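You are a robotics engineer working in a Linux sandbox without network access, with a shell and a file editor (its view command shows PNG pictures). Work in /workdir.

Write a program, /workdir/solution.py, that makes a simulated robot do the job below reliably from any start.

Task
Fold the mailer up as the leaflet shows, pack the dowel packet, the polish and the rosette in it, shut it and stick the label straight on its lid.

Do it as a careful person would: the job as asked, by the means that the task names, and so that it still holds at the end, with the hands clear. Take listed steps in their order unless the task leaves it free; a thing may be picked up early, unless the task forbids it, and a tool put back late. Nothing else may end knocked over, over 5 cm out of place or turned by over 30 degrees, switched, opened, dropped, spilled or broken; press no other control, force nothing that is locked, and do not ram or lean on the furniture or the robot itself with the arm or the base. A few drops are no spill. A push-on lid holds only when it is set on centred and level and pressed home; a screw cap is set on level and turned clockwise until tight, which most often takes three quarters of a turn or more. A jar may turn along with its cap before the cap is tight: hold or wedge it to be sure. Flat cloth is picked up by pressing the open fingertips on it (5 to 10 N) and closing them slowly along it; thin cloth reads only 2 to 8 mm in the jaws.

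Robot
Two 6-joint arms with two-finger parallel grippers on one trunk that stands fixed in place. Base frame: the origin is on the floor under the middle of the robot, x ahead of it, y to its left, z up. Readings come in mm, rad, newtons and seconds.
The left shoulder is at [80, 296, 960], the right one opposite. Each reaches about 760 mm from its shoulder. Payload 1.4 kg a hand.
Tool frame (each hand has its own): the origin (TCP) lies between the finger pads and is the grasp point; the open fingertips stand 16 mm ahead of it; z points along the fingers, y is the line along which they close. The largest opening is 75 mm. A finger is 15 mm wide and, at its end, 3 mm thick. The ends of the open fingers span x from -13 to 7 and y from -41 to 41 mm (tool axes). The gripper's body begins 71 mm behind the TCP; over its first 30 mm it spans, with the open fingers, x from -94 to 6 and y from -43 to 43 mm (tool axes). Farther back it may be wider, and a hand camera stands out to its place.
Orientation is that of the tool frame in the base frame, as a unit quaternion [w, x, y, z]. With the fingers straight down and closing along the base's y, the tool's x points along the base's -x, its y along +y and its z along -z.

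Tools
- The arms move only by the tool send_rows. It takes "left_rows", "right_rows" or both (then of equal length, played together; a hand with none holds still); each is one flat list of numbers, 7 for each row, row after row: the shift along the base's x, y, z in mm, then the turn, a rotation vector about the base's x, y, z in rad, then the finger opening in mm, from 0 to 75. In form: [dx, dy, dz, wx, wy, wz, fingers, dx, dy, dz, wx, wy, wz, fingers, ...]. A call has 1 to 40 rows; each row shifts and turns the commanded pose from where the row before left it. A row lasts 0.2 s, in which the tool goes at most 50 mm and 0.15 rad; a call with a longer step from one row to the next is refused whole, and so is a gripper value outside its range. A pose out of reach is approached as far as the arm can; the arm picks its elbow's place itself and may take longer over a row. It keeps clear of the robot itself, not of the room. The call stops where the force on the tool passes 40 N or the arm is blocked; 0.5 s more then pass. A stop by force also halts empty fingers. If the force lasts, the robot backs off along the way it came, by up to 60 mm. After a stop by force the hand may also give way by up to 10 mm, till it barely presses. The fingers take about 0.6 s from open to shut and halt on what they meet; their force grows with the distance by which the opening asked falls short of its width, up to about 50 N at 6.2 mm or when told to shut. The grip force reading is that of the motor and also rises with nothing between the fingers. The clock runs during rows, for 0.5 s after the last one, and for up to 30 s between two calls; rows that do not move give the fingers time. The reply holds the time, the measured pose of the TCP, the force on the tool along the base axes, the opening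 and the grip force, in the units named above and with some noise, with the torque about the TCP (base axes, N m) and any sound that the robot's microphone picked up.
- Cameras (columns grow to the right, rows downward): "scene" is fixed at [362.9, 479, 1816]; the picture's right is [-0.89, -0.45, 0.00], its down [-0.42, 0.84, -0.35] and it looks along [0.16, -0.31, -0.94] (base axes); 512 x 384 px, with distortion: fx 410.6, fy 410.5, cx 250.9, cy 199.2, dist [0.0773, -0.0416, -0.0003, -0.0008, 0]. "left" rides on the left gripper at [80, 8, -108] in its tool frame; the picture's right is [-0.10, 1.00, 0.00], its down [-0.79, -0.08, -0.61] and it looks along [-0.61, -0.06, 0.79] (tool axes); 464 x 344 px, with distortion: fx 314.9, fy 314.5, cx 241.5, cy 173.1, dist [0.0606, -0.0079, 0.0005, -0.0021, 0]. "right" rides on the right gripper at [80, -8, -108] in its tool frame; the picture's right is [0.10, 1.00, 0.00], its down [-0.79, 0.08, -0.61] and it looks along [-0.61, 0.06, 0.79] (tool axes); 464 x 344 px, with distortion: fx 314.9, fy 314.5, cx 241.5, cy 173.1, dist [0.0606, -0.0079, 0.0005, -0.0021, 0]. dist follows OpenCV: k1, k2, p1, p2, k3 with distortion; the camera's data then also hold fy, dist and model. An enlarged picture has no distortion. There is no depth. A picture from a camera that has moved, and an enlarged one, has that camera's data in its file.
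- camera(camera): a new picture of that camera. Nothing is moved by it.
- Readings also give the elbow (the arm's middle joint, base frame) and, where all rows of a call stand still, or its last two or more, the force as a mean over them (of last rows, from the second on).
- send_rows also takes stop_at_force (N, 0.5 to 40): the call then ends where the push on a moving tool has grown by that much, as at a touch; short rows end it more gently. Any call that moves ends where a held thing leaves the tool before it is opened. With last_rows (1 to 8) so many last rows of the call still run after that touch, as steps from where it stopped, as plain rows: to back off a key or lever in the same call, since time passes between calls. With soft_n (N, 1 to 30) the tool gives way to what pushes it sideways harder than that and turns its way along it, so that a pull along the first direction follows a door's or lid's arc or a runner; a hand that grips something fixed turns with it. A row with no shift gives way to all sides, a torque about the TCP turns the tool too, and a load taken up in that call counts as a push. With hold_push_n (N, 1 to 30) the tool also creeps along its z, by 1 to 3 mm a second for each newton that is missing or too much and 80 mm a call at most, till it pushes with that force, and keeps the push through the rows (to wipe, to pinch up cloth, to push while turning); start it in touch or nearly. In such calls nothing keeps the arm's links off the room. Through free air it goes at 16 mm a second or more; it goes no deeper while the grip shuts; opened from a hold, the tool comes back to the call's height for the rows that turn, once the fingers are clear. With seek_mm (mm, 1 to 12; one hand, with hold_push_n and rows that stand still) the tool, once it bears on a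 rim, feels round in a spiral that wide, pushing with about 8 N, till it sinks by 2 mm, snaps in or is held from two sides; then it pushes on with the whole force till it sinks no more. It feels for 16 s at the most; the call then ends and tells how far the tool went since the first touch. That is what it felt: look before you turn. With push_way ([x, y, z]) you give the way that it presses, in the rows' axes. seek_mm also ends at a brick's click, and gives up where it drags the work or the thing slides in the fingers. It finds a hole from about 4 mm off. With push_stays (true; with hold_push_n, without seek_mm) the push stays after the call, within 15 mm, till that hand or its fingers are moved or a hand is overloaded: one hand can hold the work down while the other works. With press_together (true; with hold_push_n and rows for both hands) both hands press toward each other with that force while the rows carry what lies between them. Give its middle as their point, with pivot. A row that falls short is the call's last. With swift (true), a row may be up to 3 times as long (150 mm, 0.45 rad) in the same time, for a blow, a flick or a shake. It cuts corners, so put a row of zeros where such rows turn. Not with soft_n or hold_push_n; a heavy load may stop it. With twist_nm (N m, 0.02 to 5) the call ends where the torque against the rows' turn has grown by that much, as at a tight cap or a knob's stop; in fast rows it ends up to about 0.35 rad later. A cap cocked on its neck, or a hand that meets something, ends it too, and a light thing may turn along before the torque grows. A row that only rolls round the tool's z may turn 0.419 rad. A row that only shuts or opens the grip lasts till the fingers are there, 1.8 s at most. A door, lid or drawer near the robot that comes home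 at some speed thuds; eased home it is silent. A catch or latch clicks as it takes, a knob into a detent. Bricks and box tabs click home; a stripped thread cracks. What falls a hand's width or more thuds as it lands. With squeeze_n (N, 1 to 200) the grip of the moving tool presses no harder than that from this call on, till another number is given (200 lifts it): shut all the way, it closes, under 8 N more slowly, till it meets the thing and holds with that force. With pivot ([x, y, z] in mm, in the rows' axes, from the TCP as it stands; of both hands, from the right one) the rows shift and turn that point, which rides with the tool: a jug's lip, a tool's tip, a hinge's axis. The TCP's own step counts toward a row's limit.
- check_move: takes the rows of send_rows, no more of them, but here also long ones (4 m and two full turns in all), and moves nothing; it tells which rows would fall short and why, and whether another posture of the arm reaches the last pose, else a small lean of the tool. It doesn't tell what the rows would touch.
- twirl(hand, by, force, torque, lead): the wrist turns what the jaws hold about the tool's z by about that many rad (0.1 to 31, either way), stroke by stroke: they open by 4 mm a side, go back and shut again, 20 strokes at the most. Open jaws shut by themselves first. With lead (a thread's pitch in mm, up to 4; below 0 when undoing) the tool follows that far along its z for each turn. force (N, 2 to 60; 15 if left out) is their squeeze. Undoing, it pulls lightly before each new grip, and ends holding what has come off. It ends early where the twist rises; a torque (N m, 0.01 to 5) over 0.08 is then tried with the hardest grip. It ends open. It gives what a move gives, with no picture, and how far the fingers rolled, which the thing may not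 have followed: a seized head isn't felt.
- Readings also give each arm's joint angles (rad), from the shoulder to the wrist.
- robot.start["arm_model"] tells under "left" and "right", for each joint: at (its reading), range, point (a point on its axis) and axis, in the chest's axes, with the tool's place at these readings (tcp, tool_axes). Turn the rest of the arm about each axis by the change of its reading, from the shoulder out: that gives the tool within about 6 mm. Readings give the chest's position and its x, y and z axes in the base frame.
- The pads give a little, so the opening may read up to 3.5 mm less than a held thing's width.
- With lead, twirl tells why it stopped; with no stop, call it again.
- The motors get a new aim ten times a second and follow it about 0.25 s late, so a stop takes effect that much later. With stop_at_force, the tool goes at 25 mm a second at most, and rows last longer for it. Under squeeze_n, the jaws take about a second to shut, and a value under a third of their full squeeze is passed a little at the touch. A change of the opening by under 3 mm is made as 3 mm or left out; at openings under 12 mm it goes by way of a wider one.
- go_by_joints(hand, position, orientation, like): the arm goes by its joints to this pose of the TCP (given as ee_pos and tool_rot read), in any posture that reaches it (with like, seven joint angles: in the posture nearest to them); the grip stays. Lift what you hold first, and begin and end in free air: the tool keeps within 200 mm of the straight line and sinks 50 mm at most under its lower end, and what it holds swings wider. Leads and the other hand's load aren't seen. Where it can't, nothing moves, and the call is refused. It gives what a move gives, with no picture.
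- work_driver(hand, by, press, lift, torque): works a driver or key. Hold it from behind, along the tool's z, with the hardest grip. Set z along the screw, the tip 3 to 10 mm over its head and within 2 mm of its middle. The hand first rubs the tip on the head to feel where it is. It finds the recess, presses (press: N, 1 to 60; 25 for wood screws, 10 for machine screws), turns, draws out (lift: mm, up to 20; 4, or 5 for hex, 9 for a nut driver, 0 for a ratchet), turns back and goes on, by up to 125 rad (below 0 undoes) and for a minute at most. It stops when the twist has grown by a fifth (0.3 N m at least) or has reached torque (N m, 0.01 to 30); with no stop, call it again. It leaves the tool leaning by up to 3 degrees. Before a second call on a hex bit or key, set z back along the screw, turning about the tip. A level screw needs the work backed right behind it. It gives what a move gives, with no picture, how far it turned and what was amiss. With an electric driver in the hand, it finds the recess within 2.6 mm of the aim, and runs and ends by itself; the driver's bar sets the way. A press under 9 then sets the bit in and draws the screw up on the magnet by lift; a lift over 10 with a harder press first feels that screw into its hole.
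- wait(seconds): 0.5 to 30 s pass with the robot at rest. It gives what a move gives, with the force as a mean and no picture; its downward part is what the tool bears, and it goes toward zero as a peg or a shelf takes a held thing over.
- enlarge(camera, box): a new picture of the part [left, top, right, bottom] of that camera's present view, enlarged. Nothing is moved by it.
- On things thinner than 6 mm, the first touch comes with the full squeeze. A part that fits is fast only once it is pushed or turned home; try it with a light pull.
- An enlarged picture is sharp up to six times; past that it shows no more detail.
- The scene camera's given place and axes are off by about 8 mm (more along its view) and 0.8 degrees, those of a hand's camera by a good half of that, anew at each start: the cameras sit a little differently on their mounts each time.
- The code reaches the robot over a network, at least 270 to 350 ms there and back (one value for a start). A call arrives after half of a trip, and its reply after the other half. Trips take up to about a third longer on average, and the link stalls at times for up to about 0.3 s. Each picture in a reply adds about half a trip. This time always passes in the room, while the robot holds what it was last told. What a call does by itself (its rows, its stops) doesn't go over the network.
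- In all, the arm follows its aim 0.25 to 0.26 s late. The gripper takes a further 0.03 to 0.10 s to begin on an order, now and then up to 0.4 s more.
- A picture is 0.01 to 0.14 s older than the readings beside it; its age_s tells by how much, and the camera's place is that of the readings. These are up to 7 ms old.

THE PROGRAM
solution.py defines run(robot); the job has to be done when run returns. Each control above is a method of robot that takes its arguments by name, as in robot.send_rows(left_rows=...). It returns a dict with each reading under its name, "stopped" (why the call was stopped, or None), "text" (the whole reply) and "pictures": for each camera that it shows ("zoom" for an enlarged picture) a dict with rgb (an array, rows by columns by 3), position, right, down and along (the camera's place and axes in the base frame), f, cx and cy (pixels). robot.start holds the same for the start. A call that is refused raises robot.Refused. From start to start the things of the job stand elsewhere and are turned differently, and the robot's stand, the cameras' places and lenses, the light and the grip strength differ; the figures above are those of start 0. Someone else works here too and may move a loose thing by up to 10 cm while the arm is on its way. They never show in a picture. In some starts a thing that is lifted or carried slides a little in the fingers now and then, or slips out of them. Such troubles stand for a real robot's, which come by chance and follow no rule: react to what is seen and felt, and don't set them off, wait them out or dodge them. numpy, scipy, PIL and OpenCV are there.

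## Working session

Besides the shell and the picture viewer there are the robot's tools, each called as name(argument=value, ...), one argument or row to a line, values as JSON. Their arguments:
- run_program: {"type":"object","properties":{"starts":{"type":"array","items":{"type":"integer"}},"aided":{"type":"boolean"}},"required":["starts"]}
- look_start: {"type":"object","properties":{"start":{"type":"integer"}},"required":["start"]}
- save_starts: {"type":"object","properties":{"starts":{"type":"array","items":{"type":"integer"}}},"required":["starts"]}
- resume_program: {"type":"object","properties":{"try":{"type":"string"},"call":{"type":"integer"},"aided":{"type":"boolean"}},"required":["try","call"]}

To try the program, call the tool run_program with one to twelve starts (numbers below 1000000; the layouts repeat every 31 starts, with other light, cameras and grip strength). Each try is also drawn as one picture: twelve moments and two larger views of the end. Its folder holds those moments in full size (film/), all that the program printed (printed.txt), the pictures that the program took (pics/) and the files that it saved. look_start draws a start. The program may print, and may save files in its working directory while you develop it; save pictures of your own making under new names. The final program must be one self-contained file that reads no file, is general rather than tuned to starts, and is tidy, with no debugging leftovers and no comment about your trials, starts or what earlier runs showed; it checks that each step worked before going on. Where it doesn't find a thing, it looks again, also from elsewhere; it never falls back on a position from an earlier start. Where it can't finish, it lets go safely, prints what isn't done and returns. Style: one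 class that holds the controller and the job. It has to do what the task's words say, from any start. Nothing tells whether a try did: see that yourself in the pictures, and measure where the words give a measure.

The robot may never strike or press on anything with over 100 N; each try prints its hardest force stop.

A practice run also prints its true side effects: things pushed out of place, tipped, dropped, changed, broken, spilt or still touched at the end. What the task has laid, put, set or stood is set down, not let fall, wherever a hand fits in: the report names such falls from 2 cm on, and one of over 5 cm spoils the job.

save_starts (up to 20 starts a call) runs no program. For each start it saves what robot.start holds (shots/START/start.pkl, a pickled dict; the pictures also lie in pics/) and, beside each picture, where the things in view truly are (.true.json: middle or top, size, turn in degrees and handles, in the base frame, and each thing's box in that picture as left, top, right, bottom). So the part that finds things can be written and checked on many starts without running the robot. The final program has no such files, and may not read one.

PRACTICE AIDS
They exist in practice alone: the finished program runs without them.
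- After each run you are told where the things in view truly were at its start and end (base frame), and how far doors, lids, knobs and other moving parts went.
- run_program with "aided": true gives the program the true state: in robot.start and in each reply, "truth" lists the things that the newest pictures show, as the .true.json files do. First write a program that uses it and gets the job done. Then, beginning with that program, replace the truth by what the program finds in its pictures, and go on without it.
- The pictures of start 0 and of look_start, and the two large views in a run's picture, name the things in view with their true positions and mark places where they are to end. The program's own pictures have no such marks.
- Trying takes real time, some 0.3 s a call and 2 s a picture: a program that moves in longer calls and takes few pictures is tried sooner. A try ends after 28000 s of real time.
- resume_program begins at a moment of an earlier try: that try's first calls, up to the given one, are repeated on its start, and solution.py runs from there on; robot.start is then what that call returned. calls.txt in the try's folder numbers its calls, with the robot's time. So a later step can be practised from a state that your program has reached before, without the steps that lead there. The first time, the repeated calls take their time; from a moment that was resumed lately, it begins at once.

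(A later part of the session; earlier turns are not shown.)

```bash
cd /workdir/dev; cat src/80_job.py; cat wrap.py
```

```text
    # ---------------------------------------------------------------- the job

    def look_round(self):
        """Find the things that are still to be packed, and all else that is in the way."""
        self.park(*SIDES)
        pic = self.look()
        if self.label is None:
            self.note_label(self.find_label(pic))
        self.things.update({name: thing for name, thing in self.find_things(pic).items() if name not in self.packed})
        self.find_clutter(pic)

    def get_ready(self):
        """Find all things, and calibrate both arms and all cameras on the flat blank."""
        self.park(*SIDES)
        self.sightings, self.fix = [], {hand: ARM_USUAL.copy() for hand in SIDES}
        self.place = self.find_blank(self.look())
        if self.place is None:
            raise Failure("the blank cannot be found")
        M, origin = box_frame(self.place)
        pic = self.zoom(origin + M @ BALANCE, 640)
        self.place = self.fit_edges([pic], (20, 14, 9, 6, 3, 2), (15, 5))["place"]
        self.note("sight", self.sight(pic), self.place)
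        self.find_table(self.look())
        self.look_round()
        for hand in SIDES:
            self.survey(hand)
            self.park(hand)
            self.check_unmoved()
        self.label = None
        self.find_table(self.look())
        self.look_round()
        self.check()

    def next_folds(self, angles, best):
        """The folds that may come next: their names, their works, their actions, and what should or may come of them."""
        def end_height(name):
            face, reach, _ = ROWS[name]
            return placed(angles, face, (PANELS[name]["hinge"] + reach * PANELS[name]["out"]) * [1, 1, 0])[2]

        def swing(name, top):
            return fold(f"raise the {name}", partial(self.swing_work, angles, name, top), self.swing, {name: sprung(top)})

        def side_fold(side):
            outer, bend = f"{side} outer wall", bend_of(angles, side)
            if bend >= 55:
                return fold(f"roll the {outer}", partial(self.roll_work, angles, side), self.roll,
                            side_wall(side, 89, 179), side_wall(side, 48, 115))
            if end_height(outer) < 7 and angles[outer] < 45:
                return fold(f"lift the {outer}", partial(self.scoop_work, angles, outer), self.scoop, {outer: 12})
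            return fold(f"crease the {outer}", partial(self.crease_work, angles, side), self.crease,
                        side_wall(side, 18, 73), side_wall(side, 48, 20))

        if end_height("front wall") < 5.5:
            return [fold("lift the front wall", partial(self.notch_work, angles), self.lift_by_notch, {"front wall": 15})]
        if best["front wall"] < 33:
            return [swing("front wall", 88)]
        if end_height("back wall") < 8:
            return [fold("lift the lid", partial(self.scoop_work, angles, "back wall"), self.scoop, {"back wall": 0, "lid": 7})]
        if best["back wall"] < 82:
            return [swing("back wall", 158)]
        if best["front wall"] < 81:
            return [swing("front wall", 166)]
        sides = [side for side in SIDES if not locked(angles, side)]
        ears = [fold(f"turn in the {ear}", partial(self.ear_work, angles, ear), self.swing, {ear: 92, PANELS[ear]["parent"]: 68})
                for ear in (f"{side} {end} ear" for side in sides for end in ("back", "front")) if angles[ear] < 72]
        walls = [fold(name, partial(self.upright_work, angles, wall), self.swing, {wall: 82})
                 for wall, least in (("back wall", 73), ("front wall", 76)) for name in [f"set the {wall} upright"]
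                 if angles[wall] < least - 2 * self.tries[name] and len(sides) == 2]
        straight = [side for side in sides if bend_of(angles, side) < 55]
        failed = sum(self.tries[f"crease the {side} outer wall"] for side in straight)
        if straight and angles["back wall"] > self.upright(angles) + max(2.5 - 3 * failed, 0) + 2 * self.tries["lean the lid back"]:
            walls.append(fold("lean the lid back", partial(self.lean_work, angles), self.swing,
                              {"back wall": self.upright(angles) - 2}))
        return ears or walls or [side_fold(side) for side in straight or sides]

    def next_flaps(self, angles, best):
        """The folds that may come next on the lid."""
        if angles["lid"] + angles["back wall"] > 176:
            return []
        if angles["tuck"] < 68:
            return [fold("fold the tuck", partial(self.tuck_work, angles, 160), self.sweep, {"tuck": 94})]
        wings = [fold(f"fold the {wing}", partial(self.wing_work, angles, wing), self.sweep, {wing: 92})
                 for wing in (f"{side} wing" for side in SIDES) if angles[wing] < 80]
        return wings or [fold("shut the lid", partial(self.shut_work, angles), self.shut,
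                              {"lid": 90, "tuck": 90, "back wall": 90}, {"lid": 40})]

    def relocate(self, works):
        """Slide the mailer to where the first of these pieces of work can be done, and as many more as can be."""
        self.tries["slide"] += 1
        self.look_round()
        places, costs, first_leg = self.routes()
        best = self.best_place(works, places, costs)
        if best is None:
            raise Failure("there is no place at which the hands reach the mailer")
        target = places[best]
        for _ in range(6):
            offsets = np.c_[places[:, :2] - target[:2], 3 * wrap(places[:, 2] - target[2])]
            leg = first_leg(np.linalg.norm(offsets, axis=1).argmin())
            self.note("target", target, leg and (leg[0], len(leg[2]), leg[2][-1]))
            if leg is None:
                return
            self.slide(*leg)
            self.check()
            if np.linalg.norm(np.r_[self.place[:2] - target[:2], 3 * wrap(self.place[2] - target[2])]) < 30:
                return
            places, costs, first_leg = self.routes()

    def outlook(self, next_folds, count=6):
        """The works of the folds ahead, if each comes out as it should."""
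        angles, best, works = self.angles, self.best, []
        while len(works) < count and (folds := next_folds(angles, best)):
            works.append(folds[0][1]())
            angles = {**angles, **folds[0][3][0]}
            best = {name: max(best[name], angle) for name, angle in angles.items()}
        return works

    def fold_once(self, next_folds):
        """Make one of the next folds, or slide the mailer to where that can be done; tells whether any was left."""
        self.best = {name: max(self.best[name], angle) for name, angle in self.angles.items()}
        folds = next_folds(self.angles, self.best)
        for name, lay_out, action, outcomes in folds:
            work = lay_out()
            work["cost"] += min(self.tries[name], 2) * self.rng.uniform(-2, 2, len(work["cost"]))
            plan = self.choose(work, self.place)
            self.note("fold", name, plan and plan["score"])
            if plan and plan["score"] > -12 - 10 * self.tries["slide"]:
                self.begin(name)
                self.carry_out(plan, action)
                self.mark("done")
                self.check(*outcomes)
                self.mark(name)
                return True
        if folds:
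            self.relocate(self.outlook(next_folds))
            self.mark("relocated")
        return bool(folds)

    def begin(self, name):
        """Count a try at something, and give up what never comes out right."""
        self.tries[name] += 1
        self.tries["slide"] = 0
        if self.tries[name] > 9:
            raise Failure(f"it does not work to {name}")

    def search(self, hand, find, near):
        """What a function finds in a hand's pictures: first where it is thought to be, then all over the table."""
        spots = [vec(self.edge + x, y, TABLE) for x, y in ((120, -330), (320, -330), (320, -110), (120, -110), (220, 110))]
        for spot in spots if near is None else [near, near, *spots]:
            q, _, Rs = self.views(hand, spot, 15, (220, 320))
            if len(q):
                self.travel(hand, q[np.argmin(4 * Rs[:, 2, 2] + np.abs(q - self.aim[hand]).max(1))], 75)
                if found := find(self.look(hand)):
                    return found
        return None

    def locate(self, name):
        """Find a thing on the table from above, and then more exactly with the right hand's camera; tells whether it is there."""
        self.look_round()
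        self.note("from above", name, name in self.things and (self.things[name]["middle"].round(1), self.things[name]["yaw"], self.things[name]["match"]))
        found = self.search("right", lambda pic: self.find_things(pic).get(name), self.things.get(name, {}).get("middle"))
        self.note("from near", name, found and (found["middle"].round(1), found["yaw"], found["match"]), self.truth.get(name))
        if found:
            self.things[name] = found
            self.map_room()
        return bool(found)

    def pack(self, name):
        """One try at packing a thing; tells whether it is still to be packed."""
        if name in self.packed:
            return False
        if not self.locate(name):
            raise Failure(f"the {name} cannot be found")
        work = self.pack_work(self.angles, name)
        plan = self.choose(work, self.place)
        self.note("pack", name, plan and (plan["score"], plan["settings"]))
        if plan is None:
            self.relocate([work] + [self.pack_work(self.angles, other) for other in self.things if other != name])
            self.mark("relocated")
            return True
        self.begin(f"pack the {name}")
        grip = plan["settings"][5]
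        if self.fetch(name, grip):
            thing = self.things.pop(name)
            self.map_room()
            try:
                self.set_down(name, plan)
            finally:
                if name not in self.packed and self.holding(name):
                    self.put_back(thing, grip)
            self.check()
            self.mark("packed")
        return name not in self.packed

    def take_label(self):
        """One try at taking the label off its feeder, once the lid is within reach; tells whether it is still there."""
        self.look_round()
        if self.label:
            self.note_label(self.find_label(self.zoom(self.label[0], 330)))
        else:
            self.note_label(self.search("right", self.find_label, None))
        if not self.label:
            raise Failure("the label cannot be found")
        work = self.label_work(self.angles, *self.label_grips())
        plan = self.choose(work, self.place)
        if plan is None:
            self.relocate([work, self.dab_work(self.angles, LABEL_SPOT)])
            return True
        hand, grip = plan["hand"], plan["settings"][2]
        self.note("label", hand, plan["settings"], plan["score"], self.label, self.truth.get("label"))
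        self.begin("take the label")
        self.note_label(self.search(hand, self.find_label, self.label[0]))
        self.note("near", self.label)
        if self.peel(hand, grip):
            self.carried = {hand: grip}
        return not self.carried

    def lay_label(self):
        """One try at laying the label on the lid; tells whether it is still held."""
        if not self.carried:
            return False
        (hand, grip), = self.carried.items()
        work = self.label_work(self.angles, hand, [(0, grip)])
        plan = self.choose(work, self.place)
        if plan is None:
            self.relocate([work])
        else:
            self.lay(hand, *plan["settings"][1:])
        return bool(self.carried)

    def label_on_lid(self):
        """The label's middle in the box's frame, and how far it is from straight."""
        self.check()
        M, origin = box_frame(self.place)
        found = self.find_label(self.zoom(origin + M @ LABEL_SPOT, 330), LABEL_SPOT[2])
        found = found or self.search("right", partial(self.find_label, height=LABEL_SPOT[2]), origin + M @ LABEL_SPOT)
        self.note("on lid", found and ((found[0] - origin) @ M, wrap(found[1] - self.place[2], 90)), self.truth.get("label"))
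        if not found or (np.abs((found[0] - origin) @ M)[:2] > (70, 25)).any():
            raise Failure("the label is not on the lid")
        return (found[0] - origin) @ M, wrap(found[1] - self.place[2], 90)

    def press_label(self):
        """One try at pressing the label on; tells whether that is still to be done."""
        work = self.dab_work(self.angles, self.label_on_lid()[0])
        plan = self.choose(work, self.place)
        if plan is None:
            self.relocate([work])
            return True
        self.carry_out(plan, self.dab)
        if abs(skew := self.label_on_lid()[1]) > 5:
            print(f"Not done: the label sits {abs(skew):.0f} degrees askew.")
        return False

    def persist(self, step):
        """Repeat a step while something is left of it; after a failure, take stock and try again."""
        failure, failures = None, 0
        while failures < 6:
            try:
                if failure and step != self.get_ready:
                    self.check()
                if self.tries["slide"] > 6:
                    raise Failure("the mailer cannot be slid to where the hands reach it")
                if not step():
                    return
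                failure = None
            except Failure as error:
                failure, failures = error, failures + 1
                self.note("FAILURE", error, self.where(error))
        raise failure

    def steps(self):
        return {"find the blank": self.get_ready, "fold up the tray": partial(self.fold_once, self.next_folds),
                **{f"pack the {name}": partial(self.pack, name) for name in THINGS},
                "shut the mailer": partial(self.fold_once, self.next_flaps), "take the label": self.take_label,
                "lay it on the lid": self.lay_label, "press it on": self.press_label}

    def run(self):
        steps = self.steps()
        try:
            for name in list(steps):
                self.persist(steps[name])
                del steps[name]
                self.mark("STEP " + name)
        except Failure as failure:
            print(f"Not done: {', '.join(steps)}, because {failure}.")
        for hand in self.away[::-1]:
            try:
                self.park(hand)
            except Failure as failure:
                print(f"Not done: clear the {hand} hand away, because {failure}.")


def run(robot):
    MailerJob(robot).run()
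import pickle,json,sys,os,time,traceback,glob,subprocess
from job import *
del run
def fmt(x):
    if isinstance(x,(np.ndarray,float,np.floating)): return np.round(x,1).tolist()
    return x
LOC={'mailer':(0,0),'mailer back wall':(0,78.2),'mailer front wall':(0,-77.8),'mailer lid':(0,154.4)}
for s_,n_ in((1,'right'),(-1,'left')):
    for k_,v_ in{'back ear':(112,76.7),'front ear':(112.2,-76.6),'inner wall':(178.8,0),'outer wall':(120,0),'wall top':(149.8,0),'lid wing':(101,155.4)}.items():LOC[f'mailer {n_} {k_}']=(s_*v_[0],v_[1])
def truepose(T):
    T=[t for t in T if t['name'] in LOC and t['centre'][2]<743]
    a=np.array([complex(*LOC[t['name']]) for t in T]);b=np.array([complex(*t['centre'][:2]) for t in T])
    z=((b-b.mean())*np.conj(a-a.mean())).sum();z/=abs(z);o=b.mean()-z*a.mean();return vec(o.real,o.imag,np.degrees(np.angle(z)))
STD={'time','chest position','chest axes'}|{h+'_'+k for h in SIDES for k in('ee_pos','tool_rot','wrist_force','moment','gripper_width','grip_force','joint angles','elbow')}
def short(n): return ''.join(w[0] for w in n.split())
def pname(t): return t['name'][7:].replace('lid wing','wing').replace('lid tuck','tuck').replace('tuck flap','tuck')
def upgrade(s):
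    for k,v in dict(away=['right','left'],corrected={h:0*Z for h in SIDES},best=dict(s.angles),tries=Counter(),clicks=0,packed={},carried={}).items(): s.__dict__.setdefault(k,v)
class Dev(MailerJob):
    def __init__(s,robot,resume=None):
        f=open('log.txt','w')
        if resume:
            s.__dict__.update(pickle.load(open(glob.glob(f'/workdir/runs/{resume[0]}*/st_{resume[1]}.pkl')[0],'rb')));s.robot=robot
            if s.feeder is None: s.feeder=np.zeros((0,3))
            s.map_room();upgrade(s)
            if 'friction' not in s.__dict__: s.friction={h:FRICTION.copy() for h in SIDES};s.doubt={h:np.diag(DOUBT**2) for h in SIDES}
        else:
            s.n=0;s.truth={};s.fresh=[];super().__init__(robot);s.upd(robot.start)
        s.f=f;s.keep=True
    def upd(s,r):
        if r.get('truth'): s.fresh=[t['name'] for t in r['truth']]
        for t in r.get('truth') or []: s.truth[t['name']]=t
    def say(s,*a): print(f'[{s.n}]',*map(fmt,a),file=s.f,flush=True)
    note=say
    def mark(s,name=''):
        pickle.dump({k:v for k,v in s.__dict__.items() if k not in('robot','f','room')},open(f'st_{s.n}.pkl','wb'));s.say('MARK',name,'t',s.now['time'])
    def call(s,name,**k):
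        if s.now['time']>getattr(s,'cap',1e9): raise TimeoutError('cap')
        before={h:s.joints(h) for h in SIDES};r=super().call(name,**k);s.n+=1;s.upd(r)
        if name=='send_rows' and getattr(s,'verbose',0):
            for h in SIDES:
                if h+'_rows' in k:
                    D=lambda a:' '.join(f'{v:5.2f}' for v in np.degrees(a));q=s.joints(h);M,o=box_frame(s.place)
                    s.say(h[0],len(k[h+'_rows'])//7,'dq',D(q-before[h]),'| lag',D(s.command[h]-q),'| e',D(s.aim[h]-s.links(h)),'| w',D(s.friction[h]),(s.pose(h)[0]-s.goal(h)[0])@M)
        if r.get('stopped'): s.say('STOPPED',r['stopped'])
        for l in r['text'].split('\n'):
            if name=='send_rows' and l.split(':')[0] not in STD and 'joints allow' not in l and 'mean force' not in l and 'stops so far' not in l and 'stopped in' not in l: s.say('TEXT',l[:300])
        return r
    def force(s,h): return np.array(s.now[h+"_wrist_force"],float)
    def look(s,hand=None,box=None):
        pic=super().look(hand,box)
        if s.keep:
            name=f"p{s.n:04d}{(hand or 's')[0]}"
            cv2.imwrite(name+'.png',pic['rgb'][:,:,::-1])
            d={k:v for k,v in pic.items() if k not in('rgb','warmth','light','hidden')}
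            d.update(hidden=cv2.imencode('.png',pic['hidden'])[1],truth={n:s.truth[n] for n in s.fresh},place=s.place,angles=dict(s.angles),poses={h:(*s.pose(h),s.width(h),s.links(h)) for h in SIDES})
            pickle.dump(d,open(name+'.pic','wb'))
        return pic
    def tang(s):
        return ' '.join(short(pname(t))+'='+str(int(t['now'])) for t in s.truth.values() if t.get('now') and t['name'] in s.fresh)
    def take_truth(s):
        for t in s.truth.values():
            if 'now' in t and pname(t) in s.angles and t['name'] in s.fresh: s.angles[pname(t)]=float(t['now'])
    def st(s,h,tag=''):
        p,R=s.pose(h);g,G=s.goal(h);M,o=box_frame(s.place)
        s.say(tag,h[0],'tipM',(p-o)@M,'err',(p-g)@M,'rerr',np.degrees(np.linalg.norm(log(R@G.T))),'F',s.force(h)@M,'g',s.width(h))
    def tq(s,h,tag=''):
        q=s.joints(h);p,R,pts,ax=s.forward(h,q);J=np.vstack([cross(ax,p-pts).T/1000,ax.T]);t=-J.T@np.r_[s.force(h),s.now[h+'_moment']];lag=s.command[h]-q
        s.say(tag,h[0],'lag',np.degrees(lag),'tq',np.round(t,2).tolist(),'K',(t/lag).round().tolist(),'F',s.force(h))
    def W(s,p,R=None,g=None,F=None):
        M,o=box_frame(s.place)
        return (None if p is None else o+M@vec(*p),None if R is None else M@R,g,None if F is None else M@vec(*F))
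    def snap(s,name='',p=(0,0,20),w=420):
        pic=s.zoom(s.W(p)[0],w);t=s.truth.get('mailer inside');s.say(name,s.tang(),'| in',t and (t.get('top'),t['yaw']));return pic
    def closeup(s,h):
        if getattr(s,'peeking',1): s.look(h,(170,110,310,215))
    def where(s,e): return [f.name for f in traceback.extract_tb(e.__traceback__)][1:]
    def go_on(s,first,last=99,cap=1e9,most=9):
        s.cap=s.now['time']+cap;s.most=most
        try:
            for name,step in list(s.steps().items())[first:last]:
                s.persist(step);s.mark('STEP '+name)
            s.park(*SIDES)
        except Exception: s.say(traceback.format_exc())
    def begin(s,name):
        super().begin(name)
        if s.tries[name]>getattr(s,'most',9): raise TimeoutError('tries '+name)
        s.watching=name in getattr(s,'watched',())
    def watch(s):
        if getattr(s,'watching',0): s.peek('')
    def peek(s,tag='peek'):
        if getattr(s,'peeking',1): s.snap(tag,w=520,p=(0,30,30))
    def check(s,*outcomes):
        t=time.process_time();s.inspect(*outcomes);s.say('seen',s.place,' '.join(f'{short(n)}={a:.0f}' for n,a in s.angles.items() if abs(a)>.5),'| true',s.tang(),s.tplace(),round(time.process_time()-t,1))
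    def tplace(s):
        t=s.truth.get('mailer inside');m=s.truth.get('mailer');return t and (t.get('top') or t.get('centre'),t['yaw']),m and (m['centre'],m['yaw'])
def loadpic(f):
    d=pickle.load(open(f[:-4]+'.pic','rb'));d['rgb']=cv2.imread(f[:-4]+'.png')[:,:,::-1].copy();d['hidden']=cv2.imdecode(d['hidden'],0)
    rgb=cv2.GaussianBlur(d['rgb'].astype(np.float32),(0,0),.7);d['warmth']=1.25*rgb[...,0]-rgb[...,2];d['light']=100*np.log(rgb.mean(2)+20)
    return d
def loadstate(run,n):
    s=Dev.__new__(Dev);s.__dict__.update(pickle.load(open(glob.glob(f'/workdir/runs/{run}*/st_{n}.pkl')[0],'rb')));s.f=sys.stdout;upgrade(s);s.map_room();return s
```

```bash
cd /workdir/dev; cat src/50_plan.py
```

```text
    # ---------------------------------------------------------------- planning

    def lay_out(self, angles, creases, script, choices, *holds):
        """All ways to work on some creases, one for each (drawback, settings), and all holds for the other hand.

        Ways in which the fingers come near card that these creases do not carry count as worse."""
        ways = [script(*settings) for _, *settings in choices]
        cards = [card_points({**angles, **s["folds"]}) for s in ways[0]]
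        work = {key: np.array([[s[key] for s in way] for way in ways], float) for key in ("tip", "R", "opening", "force")}
        gap, carried = np.full(len(ways), 7.0), np.any([RIDES[name] for name in creases], 0)[SOURCE]
        for i, card in enumerate(cards):
            card = cKDTree(card[~carried & (card[:, 2] > 2 * CARD)])
            gap = np.minimum(gap, finger_gap(card, *(work[key][:, i] for key in ("tip", "R", "opening"))))
        return dict(work, settings=choices, ways=ways, cards=[cKDTree(card) for card in cards], hands=list(SIDES), gap=gap,
                    cost=[choice[0] for choice in choices] + (7 - gap) ** 2, holds=holds and self.clear_of(holds, cards))

    @staticmethod
    def presses(areas, count=12000):
        """Ways to press on one of some areas, each given by its x and y limits and its drawback; and their level."""
        rng = np.random.default_rng(1)
        opening = rng.choice((0.0, 36.0, 62.0), count)
        angles = rng.uniform((0, -58, -180), (360, 58, 180), (count, 3))
        angles[opening > 0, 2] = 0
        Rs = Rotation.from_euler("ZYZ", angles, degrees=True).as_matrix() @ DOWN
        area, half = np.array(areas, float)[rng.integers(len(areas), size=count)], np.abs(Rs[:, :2, 1].T * opening / 2).T
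        low, high = np.sort(area[:, :4].reshape(-1, 2, 2)).transpose(2, 0, 1) + [half, -half]
        tips = np.c_[low + rng.random((count, 2)) * (high - low), CARD + sole(Rs)]
        holds = dict(tip=np.stack([tips, tips + 10 * Z - 35 * Rs[..., 2]], 1), R=np.stack([Rs, Rs], 1),
                     opening=np.c_[opening, opening], cost=np.abs(angles[:, 1]) / 15 + area[:, 4] + 2 * (opening == 0))
        return {key: value[(high >= low).all(1)] for key, value in holds.items()}, 9

    @staticmethod
    def clamps(sides=(), front=False, lid=None):
        """Ways to hold finished walls, or a lid with this frame by an edge, between the jaws; and their level."""
        if lid:
            found = [(lid[0] @ vec(s * 66, y, CARD / 2) + lid[1], -85 * R[:, 2], R, abs(slope - 35) / 10 + (165 - y) / 10)
                     for s, y, slope, flip in product((1, -1), (145, 155, 165), range(15, 60, 10), (1, -1))
                     for R in [lid[0] @ tool_axes(vec(-s * cos(slope), -sin(slope), 0), flip * Z)]]
        else:
            spots = [(vec(SIDES[side] * 89.7, y, 42), X) for side, y in product(sides, range(-30, 13, 6))]
            spots += [(vec(s * x, -51.6, 42), Y) for x in range(22, 65, 7) for s in (1, -1) if front]
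            found = [(tip, 25 * (Z - R[:, 2]), R, abs(lean) / 20) for (tip, across), lean, flip in
                     product(spots, range(-60, 61, 5), (1, -1)) for R in [pusher(across, 0, lean, flip)]]
        tips, backs, Rs, costs = (np.array(part) for part in zip(*found))
        return dict(tip=np.stack([tips, tips + backs], 1), R=np.stack([Rs, Rs], 1), opening=np.full((len(tips), 2), CLAMP),
                    cost=costs), 300 if lid else 60

    @staticmethod
    def clear_of(kinds, cards):
        """Those of some kinds of holds that keep clear of the card as it moves, and of all of it above their level."""
        swept, clear = cKDTree(np.unique(np.concatenate(cards).round(), axis=0)), []
        moving = [card[np.abs(card - cards[0]).max(1) > 1] for card in cards]
        for holds, level in kinds:
            local = HAND[:, :3] + np.multiply.outer(holds["opening"][:, 0] / 2, HAND[:, 3])[..., None] * Y
            balls = holds["tip"][:, :, None] + (local @ holds["R"][:, 0].transpose(0, 2, 1))[:, None]
            gap = swept.query(balls, distance_upper_bound=80)[0] - CARD / 2 + TOUCH[:len(HAND)] - HAND[:, 4]
            avoided = cKDTree(np.concatenate(moving + [cards[0][cards[0][:, 2] > level]]))
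            fingers = avoided.query(balls[:, :, :22], distance_upper_bound=40)[0] - HAND[:22, 4]
            k = np.flatnonzero((gap.min((1, 2)) > 4) & (fingers.min((1, 2)) > 5))[:700]
            if holds["opening"][0, 0] == CLAMP:
                k = k[finger_gap(cKDTree(cards[0]), holds["tip"][k, 0], holds["R"][k, 0], CLAMP) > 5]
            clear.append({key: value[k] for key, value in holds.items()})
        return dict({key: np.concatenate([holds[key] for holds in clear]) for key in clear[0]}, cards=[swept, swept])

    def rate(self, hand, options, place):
        """The options that this hand can do at a place: their numbers, their room to spare and the arm's balls."""
        M, origin = box_frame(place)
        q, slack = self.solve(hand, origin + options["tip"] @ M.T, M @ options["R"])
        k = np.flatnonzero(slack.min(1) > 0.07)
        balls = self.balls(hand, q[k], options["opening"][k])
        spare = 80 * slack[k].min(1)
        for i, card in enumerate(options["cards"]):
            spare = np.minimum(spare, self.gaps(balls[:, i], card, place, touch=TOUCH).min(1))
        return k[spare > 3], spare[spare > 3], balls[spare > 3]

    def choose(self, work, place):
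        """The best hand, way and hold for a piece of work at a place, or None."""
        holds, best, (M, origin) = work["holds"], dict(score=-np.inf), box_frame(place)
        for hand in work["hands"]:
            k, spare, balls = self.rate(hand, work, place)
            if len(k) and holds:
                j, free, others = self.rate(OTHER[hand], holds, place)
                free = np.minimum(free, origin[0] + holds["tip"][j, 0] @ M[0] - self.edge - 5)
                if not len(j):
                    continue
                first = np.argsort(holds["cost"][j] - np.minimum(free, 15))[:300]
                j, free, others = j[first], free[first], others[first]
            merits = np.minimum(spare, 15) - work["cost"][k]
            for i in np.argsort(-merits)[:12]:
                plan = dict(settings=work["settings"][k[i]], hand=hand, way=work["ways"][k[i]], score=merits[i])
                if merits[i] <= best["score"]:
                    break
                if not holds:
                    best = plan
                    continue
                path, radii = balls[i].reshape(-1, 3), np.tile(RADII, len(balls[i]))
                apart = (cdist(others[:, 0].reshape(-1, 3), path) - radii).min(1).reshape(len(j), -1)
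                apart = np.minimum((apart - RADII).min(1) - 6, free)
                pressed = holds["opening"][j, 0] != CLAMP
                press = pressed * needed_press(holds["tip"][j, 0], work["tip"][k[i]], work["force"][k[i]])
                scores = merits[i] + np.minimum(apart, 15) - 15 - holds["cost"][j] - np.maximum(press - 9, 0)
                scores[(apart < 3) | (press > 24)] = -np.inf
                for n in np.argsort(-scores)[:8]:
                    if scores[n] <= best["score"]:
                        break
                    hold = [stop(tip, holds["R"][j[n], 0], holds["opening"][j[n], 0]) for tip in holds["tip"][j[n]]]
                    force = pressed[n] * np.clip(1.7 * press[n], 15, 22)
                    sunk = self.sunk(OTHER[hand], origin + M @ hold[0]["tip"], M @ hold[0]["R"], force)
                    if ((np.minimum(self.clearance(sunk), (cdist(sunk, path) - radii).min(1)) - RADII)[22:UPPER_ARM] > 0).all():
                        best = dict(plan, hold=hold, press=force, score=scores[n])
        return best if "way" in best else None

    def sunk(self, hand, tip, R, force):
        """The balls of an arm as it is commanded in order to press down: the robot keeps these clear of itself."""
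        q = self.solve(hand, tip, R)[0]
        return self.balls(hand, q - force * self.true_pose(hand, q)[2][2] / STIFFNESS, 0.0)

    def handles(self):
        """Grips by which the mailer can be slid: a press on it, the fingers spread in the notch, or the front wall."""
        angle = self.angles["front wall"]
        if self.angles["lid"] + self.angles["back wall"] > 165:
            return [stop(vec(0, 0, LABEL_SPOT[2] + 3), None)]
        if angle < 14:
            notches = [stop(vec(0, -105, 4), pusher(X, 0, lean, flip), 18) for lean, flip in product((-2, -12), (1, -1))]
            return [stop(vec(0, y, CARD + 3), None) for y in (0, -75)] + notches * (angle < 5)
        if angle < 60:
            notch = PANELS["front wall"]["hinge"] + turn(X, -angle) @ vec(0, -46.5, 0)
            return [stop(notch + R @ vec(-7, 0, 8), R, 17) for roll, pitch in product((0, -16, 16), (-18, 0, 18))
                    for R in [turn(Y, roll) @ turn(X, pitch) @ tool_axes(-Z, X)]]
        spots = [(-30, 0, 0), (30, 25, 0), (-30, -25, 0)] + [(30, 0, 90 - angle)] * int(angle < 80)
        fronts = [stop(placed(self.angles, "front wall", vec(x, -95, CARD / 2)) + 8 * R[:, 2], R, CLAMP)
                  for flip, (x, lean, tilt) in product((-1, 1), spots) for R in [pusher(Y, tilt, lean, flip)]]
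        return fronts + [stop(vec(s * 89.7, y, 40), pusher(X, 0, lean, -1), CLAMP) for (lean, y), (side, s) in
                         product(((40, -14), (25, -27)), SIDES.items()) if locked(self.angles, side)]

    def handle_pose(self, hand, grip, Ms, origins):
        tips = origins + Ms @ grip["tip"]
        return tips, reaching(self.chain[hand]["foot"], tips) if grip["R"] is None else Ms @ grip["R"]

    def routes(self):
        """All places to which the mailer can be slid, what that costs, and a function that gives the legs there."""
        axes = [self.place[i] + step * np.arange(np.floor((low - self.place[i]) / step), (high - self.place[i]) / step + 1)
                for i, (low, high, step) in enumerate([(self.edge - 20, 580, 15), (-130, 440, 15)])]
        axes.append(self.place[2] + 7.5 * np.arange(48))
        cells = np.stack(np.meshgrid(*axes, indexing="ij"), -1)
        shape, cells = cells.shape[:3], cells.reshape(-1, 3)
        start = np.abs(cells - self.place).sum(1).argmin()
        Ms, origins = Rotation.from_euler("z", cells[:, 2:], degrees=True).as_matrix(), cells * [1, 1, 0] + TABLE * Z

        card = card_points(self.angles)
        balance = Ms[:, 0] @ card.mean(0) + origins[:, 0] - self.edge
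        clearance = np.minimum(balance - 20, 30)
        rim = np.concatenate([PANELS[name]["rim"] @ R.T + t for name, (R, t) in panel_frames(self.angles).items()])
        for point in rim[np.unique(np.round(rim / 20), axis=0, return_index=True)[1]]:
            points = Ms @ point + origins
            clearance = np.minimum(clearance, self.clearance(points) - 3)
        valid = np.flatnonzero(clearance >= min(10, clearance[start] - 2))

        tree, edges = cKDTree(card), []
        grips = [grip for grip in self.handles() if grip["R"] is None
                 or (tree.query(grip["tip"] + HAND[22:, :3] @ grip["R"].T)[0] > HAND[22:, 4] + 6).all()
                 and (grip["opening"] < 20 or finger_gap(tree, grip["tip"], grip["R"], grip["opening"]) > 5)]
        modes = list(product(sorted(SIDES.keys() - self.carried), grips[:9]))
        if not modes:
            raise Failure("the mailer offers no hold by which to slide it")
        size, number = len(cells), np.arange(len(cells)).reshape(shape)
        for m, (hand, grip) in enumerate(modes, 1):
            tips, Rs = self.handle_pose(hand, grip, Ms[valid], origins[valid])
            q, slack = self.solve(hand, tips, Rs)
            slack = np.minimum(slack, self.solve(hand, tips - 45 * Rs[..., 2], Rs)[1])
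            k = (slack > 0.08) & ((grip["R"] is not None) | (cells[valid, 2] == cells[start, 2]))
            k &= (grip["R"] is not None) | (origins[valid, 0] + Ms[valid, 0] @ grip["tip"] > self.edge + 15)
            balls = self.balls(hand, q[k], grip["opening"])
            wrist = (balls[:, len(HAND):][:, :3] - origins[valid[k], None]) @ Ms[valid[k]]
            k[k] = (self.gaps(balls, touch=TOUCH).min(1) > 5) & (tree.query(wrist, distance_upper_bound=52)[0] > 52).all(1)
            usable = np.zeros(size, bool)
            usable[valid[k]] = True
            here = valid[k]
            edges += [(here, here + m * size, np.full(len(here), 300.0 + m)), (here + m * size, here, np.ones(len(here)))]
            for step in product((-1, 0, 1), repeat=3):
                there = np.roll(number, step, (0, 1, 2)).ravel()[here]
                ok = usable[there] & (np.abs(cells[there] - cells[here])[:, :2].max(1) < 16) & any(step)
                weight = np.linalg.norm(np.multiply(step, (15, 15, 20))) * (1 + (30 - clearance[there[ok]]) / 10)
                edges.append((here[ok] + m * size, there[ok] + m * size, weight))
        a, b, weight = (np.concatenate(part) for part in zip(*edges))
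        cost, previous = dijkstra(csr_matrix((weight, (a, b)), ((len(modes) + 1) * size,) * 2), indices=start,
                                  return_predecessors=True)
        k = np.flatnonzero(np.isfinite(cost[:size]) & (clearance > 14) & (balance > 50))

        def first_leg(i):
            nodes = [k[i]]
            if k[i] == start:
                return None
            while nodes[0] != start:
                nodes.insert(0, previous[nodes[0]])
            nodes = np.array(nodes[1:])
            end = np.flatnonzero(nodes < size)[0]
            path = cells[nodes[:end] % size]
            path[:, 2] = np.unwrap(path[:, 2], period=360)
            return *modes[nodes[0] // size - 1], path

        return cells[k], cost[k] + 15 * (30 - clearance[k]), first_leg

    def best_place(self, works, places, costs):
        """The number of the place that suits the first piece of work and as many of the next as can be."""
        pool = self.rng.permutation(len(places))[:2500]
        Ms = Rotation.from_euler("z", places[pool, 2:], degrees=True).as_matrix()
        origins, ease, going = places[pool] * [1, 1, 0] + TABLE * Z, -costs[pool] / 1500, np.ones(len(pool), bool)
        for work in works:
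            few, best = self.rng.permutation(len(work["ways"]))[:40], np.zeros(len(pool))
            tips, Rs = work["tip"][few, 1::3], work["R"][few, 1::3]
            for hand in work["hands"]:
                slack = self.solve(hand, origins[going, None, None] + np.einsum("pij,wsj->pwsi", Ms[going], tips),
                                   Ms[going, None, None] @ Rs)[1].min(2)
                best[going] = np.maximum(best[going], np.clip(slack - 0.05, 0, 0.2).sum(1))
            going &= best > 0
            ease += going * (2 + np.minimum(best, 2) / 2)
        tried, best = [], (0, None)
        for i in pool[np.argsort(-ease)]:
            if len(tried) >= (40 if best[0] > 50 * len(works) else 120):
                break
            if any(np.abs(np.r_[places[i, :2] - p[:2], 3 * wrap(places[i, 2] - p[2])]).max() < 25 for p in tried):
                continue
            tried.append(places[i])
            total = -costs[i] / 150
            for n, work in enumerate(works):
                plan = total + 75 * (len(works) - n) > best[0] and self.choose(work, places[i])
                if not plan:
                    break
                total += 60 + plan["score"]
            if total > best[0]:
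                best = total, i
        self.note("best", best[0], len(works), len(tried))
        return best[1]
```

```bash
cd /workdir/dev; ls /workdir/runs | tail -3; f=$(ls -d /workdir/runs/080*); ls $f | grep -v '^p' | head -30; awk -F'[][]' '$2>=1055 && $2<=1103' $f/log.txt | cut -c1-260 | sed 's/rbe=[0-9]* //; s/lbe=[0-9]* //; s/rfe=[0-9]* //; s/lfe=[0-9]* //' | head -70
```

```text
078_start20
079_start20
080_start20
calls.txt
film
film.png
log.txt
solution.py
st_1012.pkl
st_1015.pkl
st_1053.pkl
st_1055.pkl
st_1094.pkl
st_1101.pkl
st_1143.pkl
st_1148.pkl
st_1150.pkl
st_971.pkl
st_975.pkl
[1055] match 1 79.8 264.5 []
[1055] seen [410.9, 95.2, -101.6] fw=90 bw=90 l=8 t=86 lw=91 rw=96 low=89 row=89 lwt=86 rwt=86 liw=92 riw=92 | true  (([414.0, 97.0, 743.0], -101.0), ([410.0, 98.0, 741.0], -101.0)) 0.9
[1055] MARK fold the right wing t 3007.6
[1055] fold shut the lid 9.0
[1055] plan left (6.0, (0, 25), -20, -1) 9.0
[1057] refine left [-1.7, -0.9, -1.4] 66.1 105
[1060] [8, 86] plan [ 0.  -0.1 -0.1] extra [0. 0. 0.] l tipM [0.1, 32.6, 155.0] err [1.0, -1.0, -0.8] rerr 0.5 F [0.6, -0.2, 1.2] g 31.6
[1061]  fw=89 rwt=80 riw=99 bw=89 rw=95 lwt=88 liw=90 lw=90 l=5 t=90 | in ([414.0, 97.0, 743.0], -101.0)
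[1062] [14, 92] plan [ 0.  -0.5 -0.6] extra [-0.2  0.1  0.2] l tipM [-2.2, 19.2, 147.6] err [-1.4, -2.9, -1.9] rerr 1.0 F [-0.1, 2.2, 0.9] g 28.8
[1063]  fw=89 rwt=80 bw=89 low=89 rw=95 lwt=88 liw=90 lw=90 l=10 t=92 | in ([415.0, 97.0, 743.0], -101.0)
[1064] [26, 106] plan [ 0.  -0.9 -2.1] extra [-0.   0.3  0.4] l tipM [-2.3, 2.5, 132.7] err [-1.5, -1.7, -0.4] rerr 0.7 F [-1.9, 2.2, 2.9] g 25.7
[1065]  fw=89 rwt=80 bw=91 low=89 rw=95 lwt=88 liw=90 lw=90 l=20 t=108 | in ([414.0, 98.0, 743.0], -101.0)
[1066] [32, 110] plan [ 0.  -0.4 -2.2] extra [0.3 0.6 0.2] l tipM [-2.1, -2.5, 125.1] err [-1.3, 0.5, 0.8] rerr 0.3 F [0.6, 1.7, 3.3] g 28.2
[1067]  fw=89 rwt=80 bw=91 low=89 rw=95 lwt=88 liw=90 lw=90 l=23 t=116 | in ([412.0, 98.0, 743.0], -101.0)
[1068] [38, 115] plan [ 0.  -0.  -2.3] extra [ 0.6  0.6 -0.1] l tipM [-1.6, -4.1, 119.3] err [-0.8, 4.7, 4.5] rerr 1.0 F [-0.3, 0.5, 3.0] g 28.2
[1069]  fw=89 rwt=80 bw=91 low=89 rw=95 lwt=88 liw=90 lw=90 l=26 t=122 | in ([413.0, 98.0, 743.0], -101.0)
[1070] [45, 118] plan [ 0.   0.4 -2.2] extra [ 1.   0.5 -0.9] l tipM [-0.8, -6.0, 110.4] err [0.0, 7.2, 5.2] rerr 1.6 F [-1.2, 1.5, 3.5] g 31.3
[1071]  fw=89 rwt=80 riw=99 bw=91 rw=95 lwt=88 liw=90 lw=90 l=30 t=128 | in ([412.0, 98.0, 743.0], -101.0)
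[1072] [51, 121] plan [ 0.   0.7 -2.1] extra [ 1.1  0.  -1.5] l tipM [-0.9, -11.5, 101.4] err [-0.1, 5.4, 4.9] rerr 1.2 F [-1.5, 1.3, 4.3] g 31.3
[1073]  fw=89 rwt=80 riw=99 bw=91 rw=95 lwt=88 liw=90 lw=90 l=37 t=129 | in ([412.0, 98.0, 743.0], -101.0)
[1074] [58, 122] plan [ 0.   1.1 -2. ] extra [ 1.4 -0.1 -2.2] l tipM [-0.5, -15.3, 93.2] err [0.3, 5.0, 4.1] rerr 1.1 F [-0.9, -0.7, 4.0] g 30.7
[1075]  fw=89 rwt=80 riw=99 bw=91 rw=95 lwt=88 liw=90 lw=90 l=44 t=131 | in ([412.0, 98.0, 743.0], -101.0)
[1076] [64, 121] plan [ 0.   1.4 -1.9] extra [ 1.4 -0.4 -2.6] l tipM [0.0, -20.1, 82.7] err [0.8, 2.7, 1.6] rerr 0.9 F [-1.5, -1.1, 5.9] g 30.7
[1077]  fw=89 rwt=80 riw=99 bw=91 rw=95 lwt=88 liw=90 lw=90 l=55 t=131 | in ([412.0, 98.0, 743.0], -101.0)
[1078] [70, 116] plan [ 0.   1.4 -1.9] extra [ 1.1 -0.8 -2.5] l tipM [-0.6, -26.7, 69.9] err [0.3, -1.3, -3.0] rerr 0.5 F [1.0, -1.2, 4.7] g 35.0
[1079]  fw=89 rwt=80 riw=99 bw=91 rw=95 lwt=88 liw=90 lw=90 l=67 t=122 | in ([412.0, 98.0, 743.0], -101.0)
[1080] [72, 100] plan [ 0.  -0.5 -1.5] extra [ 0.6 -1.2 -1.5] l tipM [1.1, -44.5, 65.2] err [1.9, -7.0, -2.9] rerr 1.5 F [-0.6, 1.4, 1.2] g 56.4
[1081]  fw=89 rwt=80 bw=91 low=89 rw=95 lwt=88 liw=90 lw=90 l=66 t=103 | in ([400.0, 99.0, 743.0], -99.0)
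[1082] [80, 96] plan [ 0.  -0.3 -1.6] extra [ 0.5 -0.5 -1.5] l tipM [1.9, -47.1, 58.4] err [2.7, -0.8, -0.5] rerr 0.5 F [-0.4, 0.6, 3.1] g 56.4
[1083]  fw=89 rwt=80 riw=99 bw=91 low=89 rw=95 lwt=88 liw=90 lw=90 l=72 t=102 | in ([400.0, 99.0, 743.0], -99.0)
[1084] [90, 90] plan [ 0.  -0.  -1.6] extra [-0.3 -0.9 -0.9] l tipM [0.1, -51.5, 47.7] err [1.0, 0.1, 0.1] rerr 0.3 F [1.9, 0.4, 5.4] g 56.4
[1085]  fw=89 rwt=80 riw=99 bw=91 low=89 rw=95 lwt=88 liw=90 lw=90 l=83 t=95 | in ([400.0, 99.0, 743.0], -99.0)
[1086] pressed l tipM [-0.1, -52.6, 45.4] err [0.7, -1.0, -2.2] rerr 0.4 F [1.5, 1.5, 4.6] g 56.7
[1087] peek fw=89 rwt=80 riw=99 bw=91 rw=95 lwt=88 liw=90 lw=90 l=86 t=95 | in ([396.0, 102.0, 743.0], -99.0)
[1088] pressed l tipM [-4.3, -57.6, 37.5] err [-3.5, -5.9, -10.1] rerr 2.0 F [1.2, 1.2, 7.0] g 56.7
[1089] peek fw=89 rwt=80 riw=99 bw=91 rw=95 lwt=88 liw=90 lw=90 l=91 t=94 | in ([394.0, 105.0, 743.0], -99.0)
[1090] pressed l tipM [-5.7, -60.9, 34.5] err [-4.9, -9.3, -13.0] rerr 2.7 F [-0.8, -1.5, 16.3] g 57.0
[1091] peek fw=89 rwt=80 riw=99 bw=91 rw=95 lwt=88 liw=90 lw=90 l=91 t=94 | in ([394.0, 105.0, 743.0], -99.0)
[1094] MARK done t 3075.3
[1097] match 1 63.5 181.1 ['tuck']
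[1099] match 2 59.4 370.1 ['lid', 'back wall']
[1101] match 3 56.7 582.6 ['lid', 'tuck', 'back wall']
[1101] seen [390.5, 104.0, -99.4] fw=90 bw=90 l=75 t=93 lw=91 rw=95 low=89 row=89 lwt=86 rwt=86 liw=92 riw=92 | true fw=89 rwt=80 lfe=89 bw=91 rw=95 lwt=88 liw=90 lw=90 l=71 t=102 (([395.0, 105.0, 743.0], -99.0), ([391.0, 106.0, 741
[1101] MARK shut the lid t 3097.2
[1101] fold shut the lid -11.2
[1101] plan right (2.0, (-10, 25), 10, -1) -11.2
```

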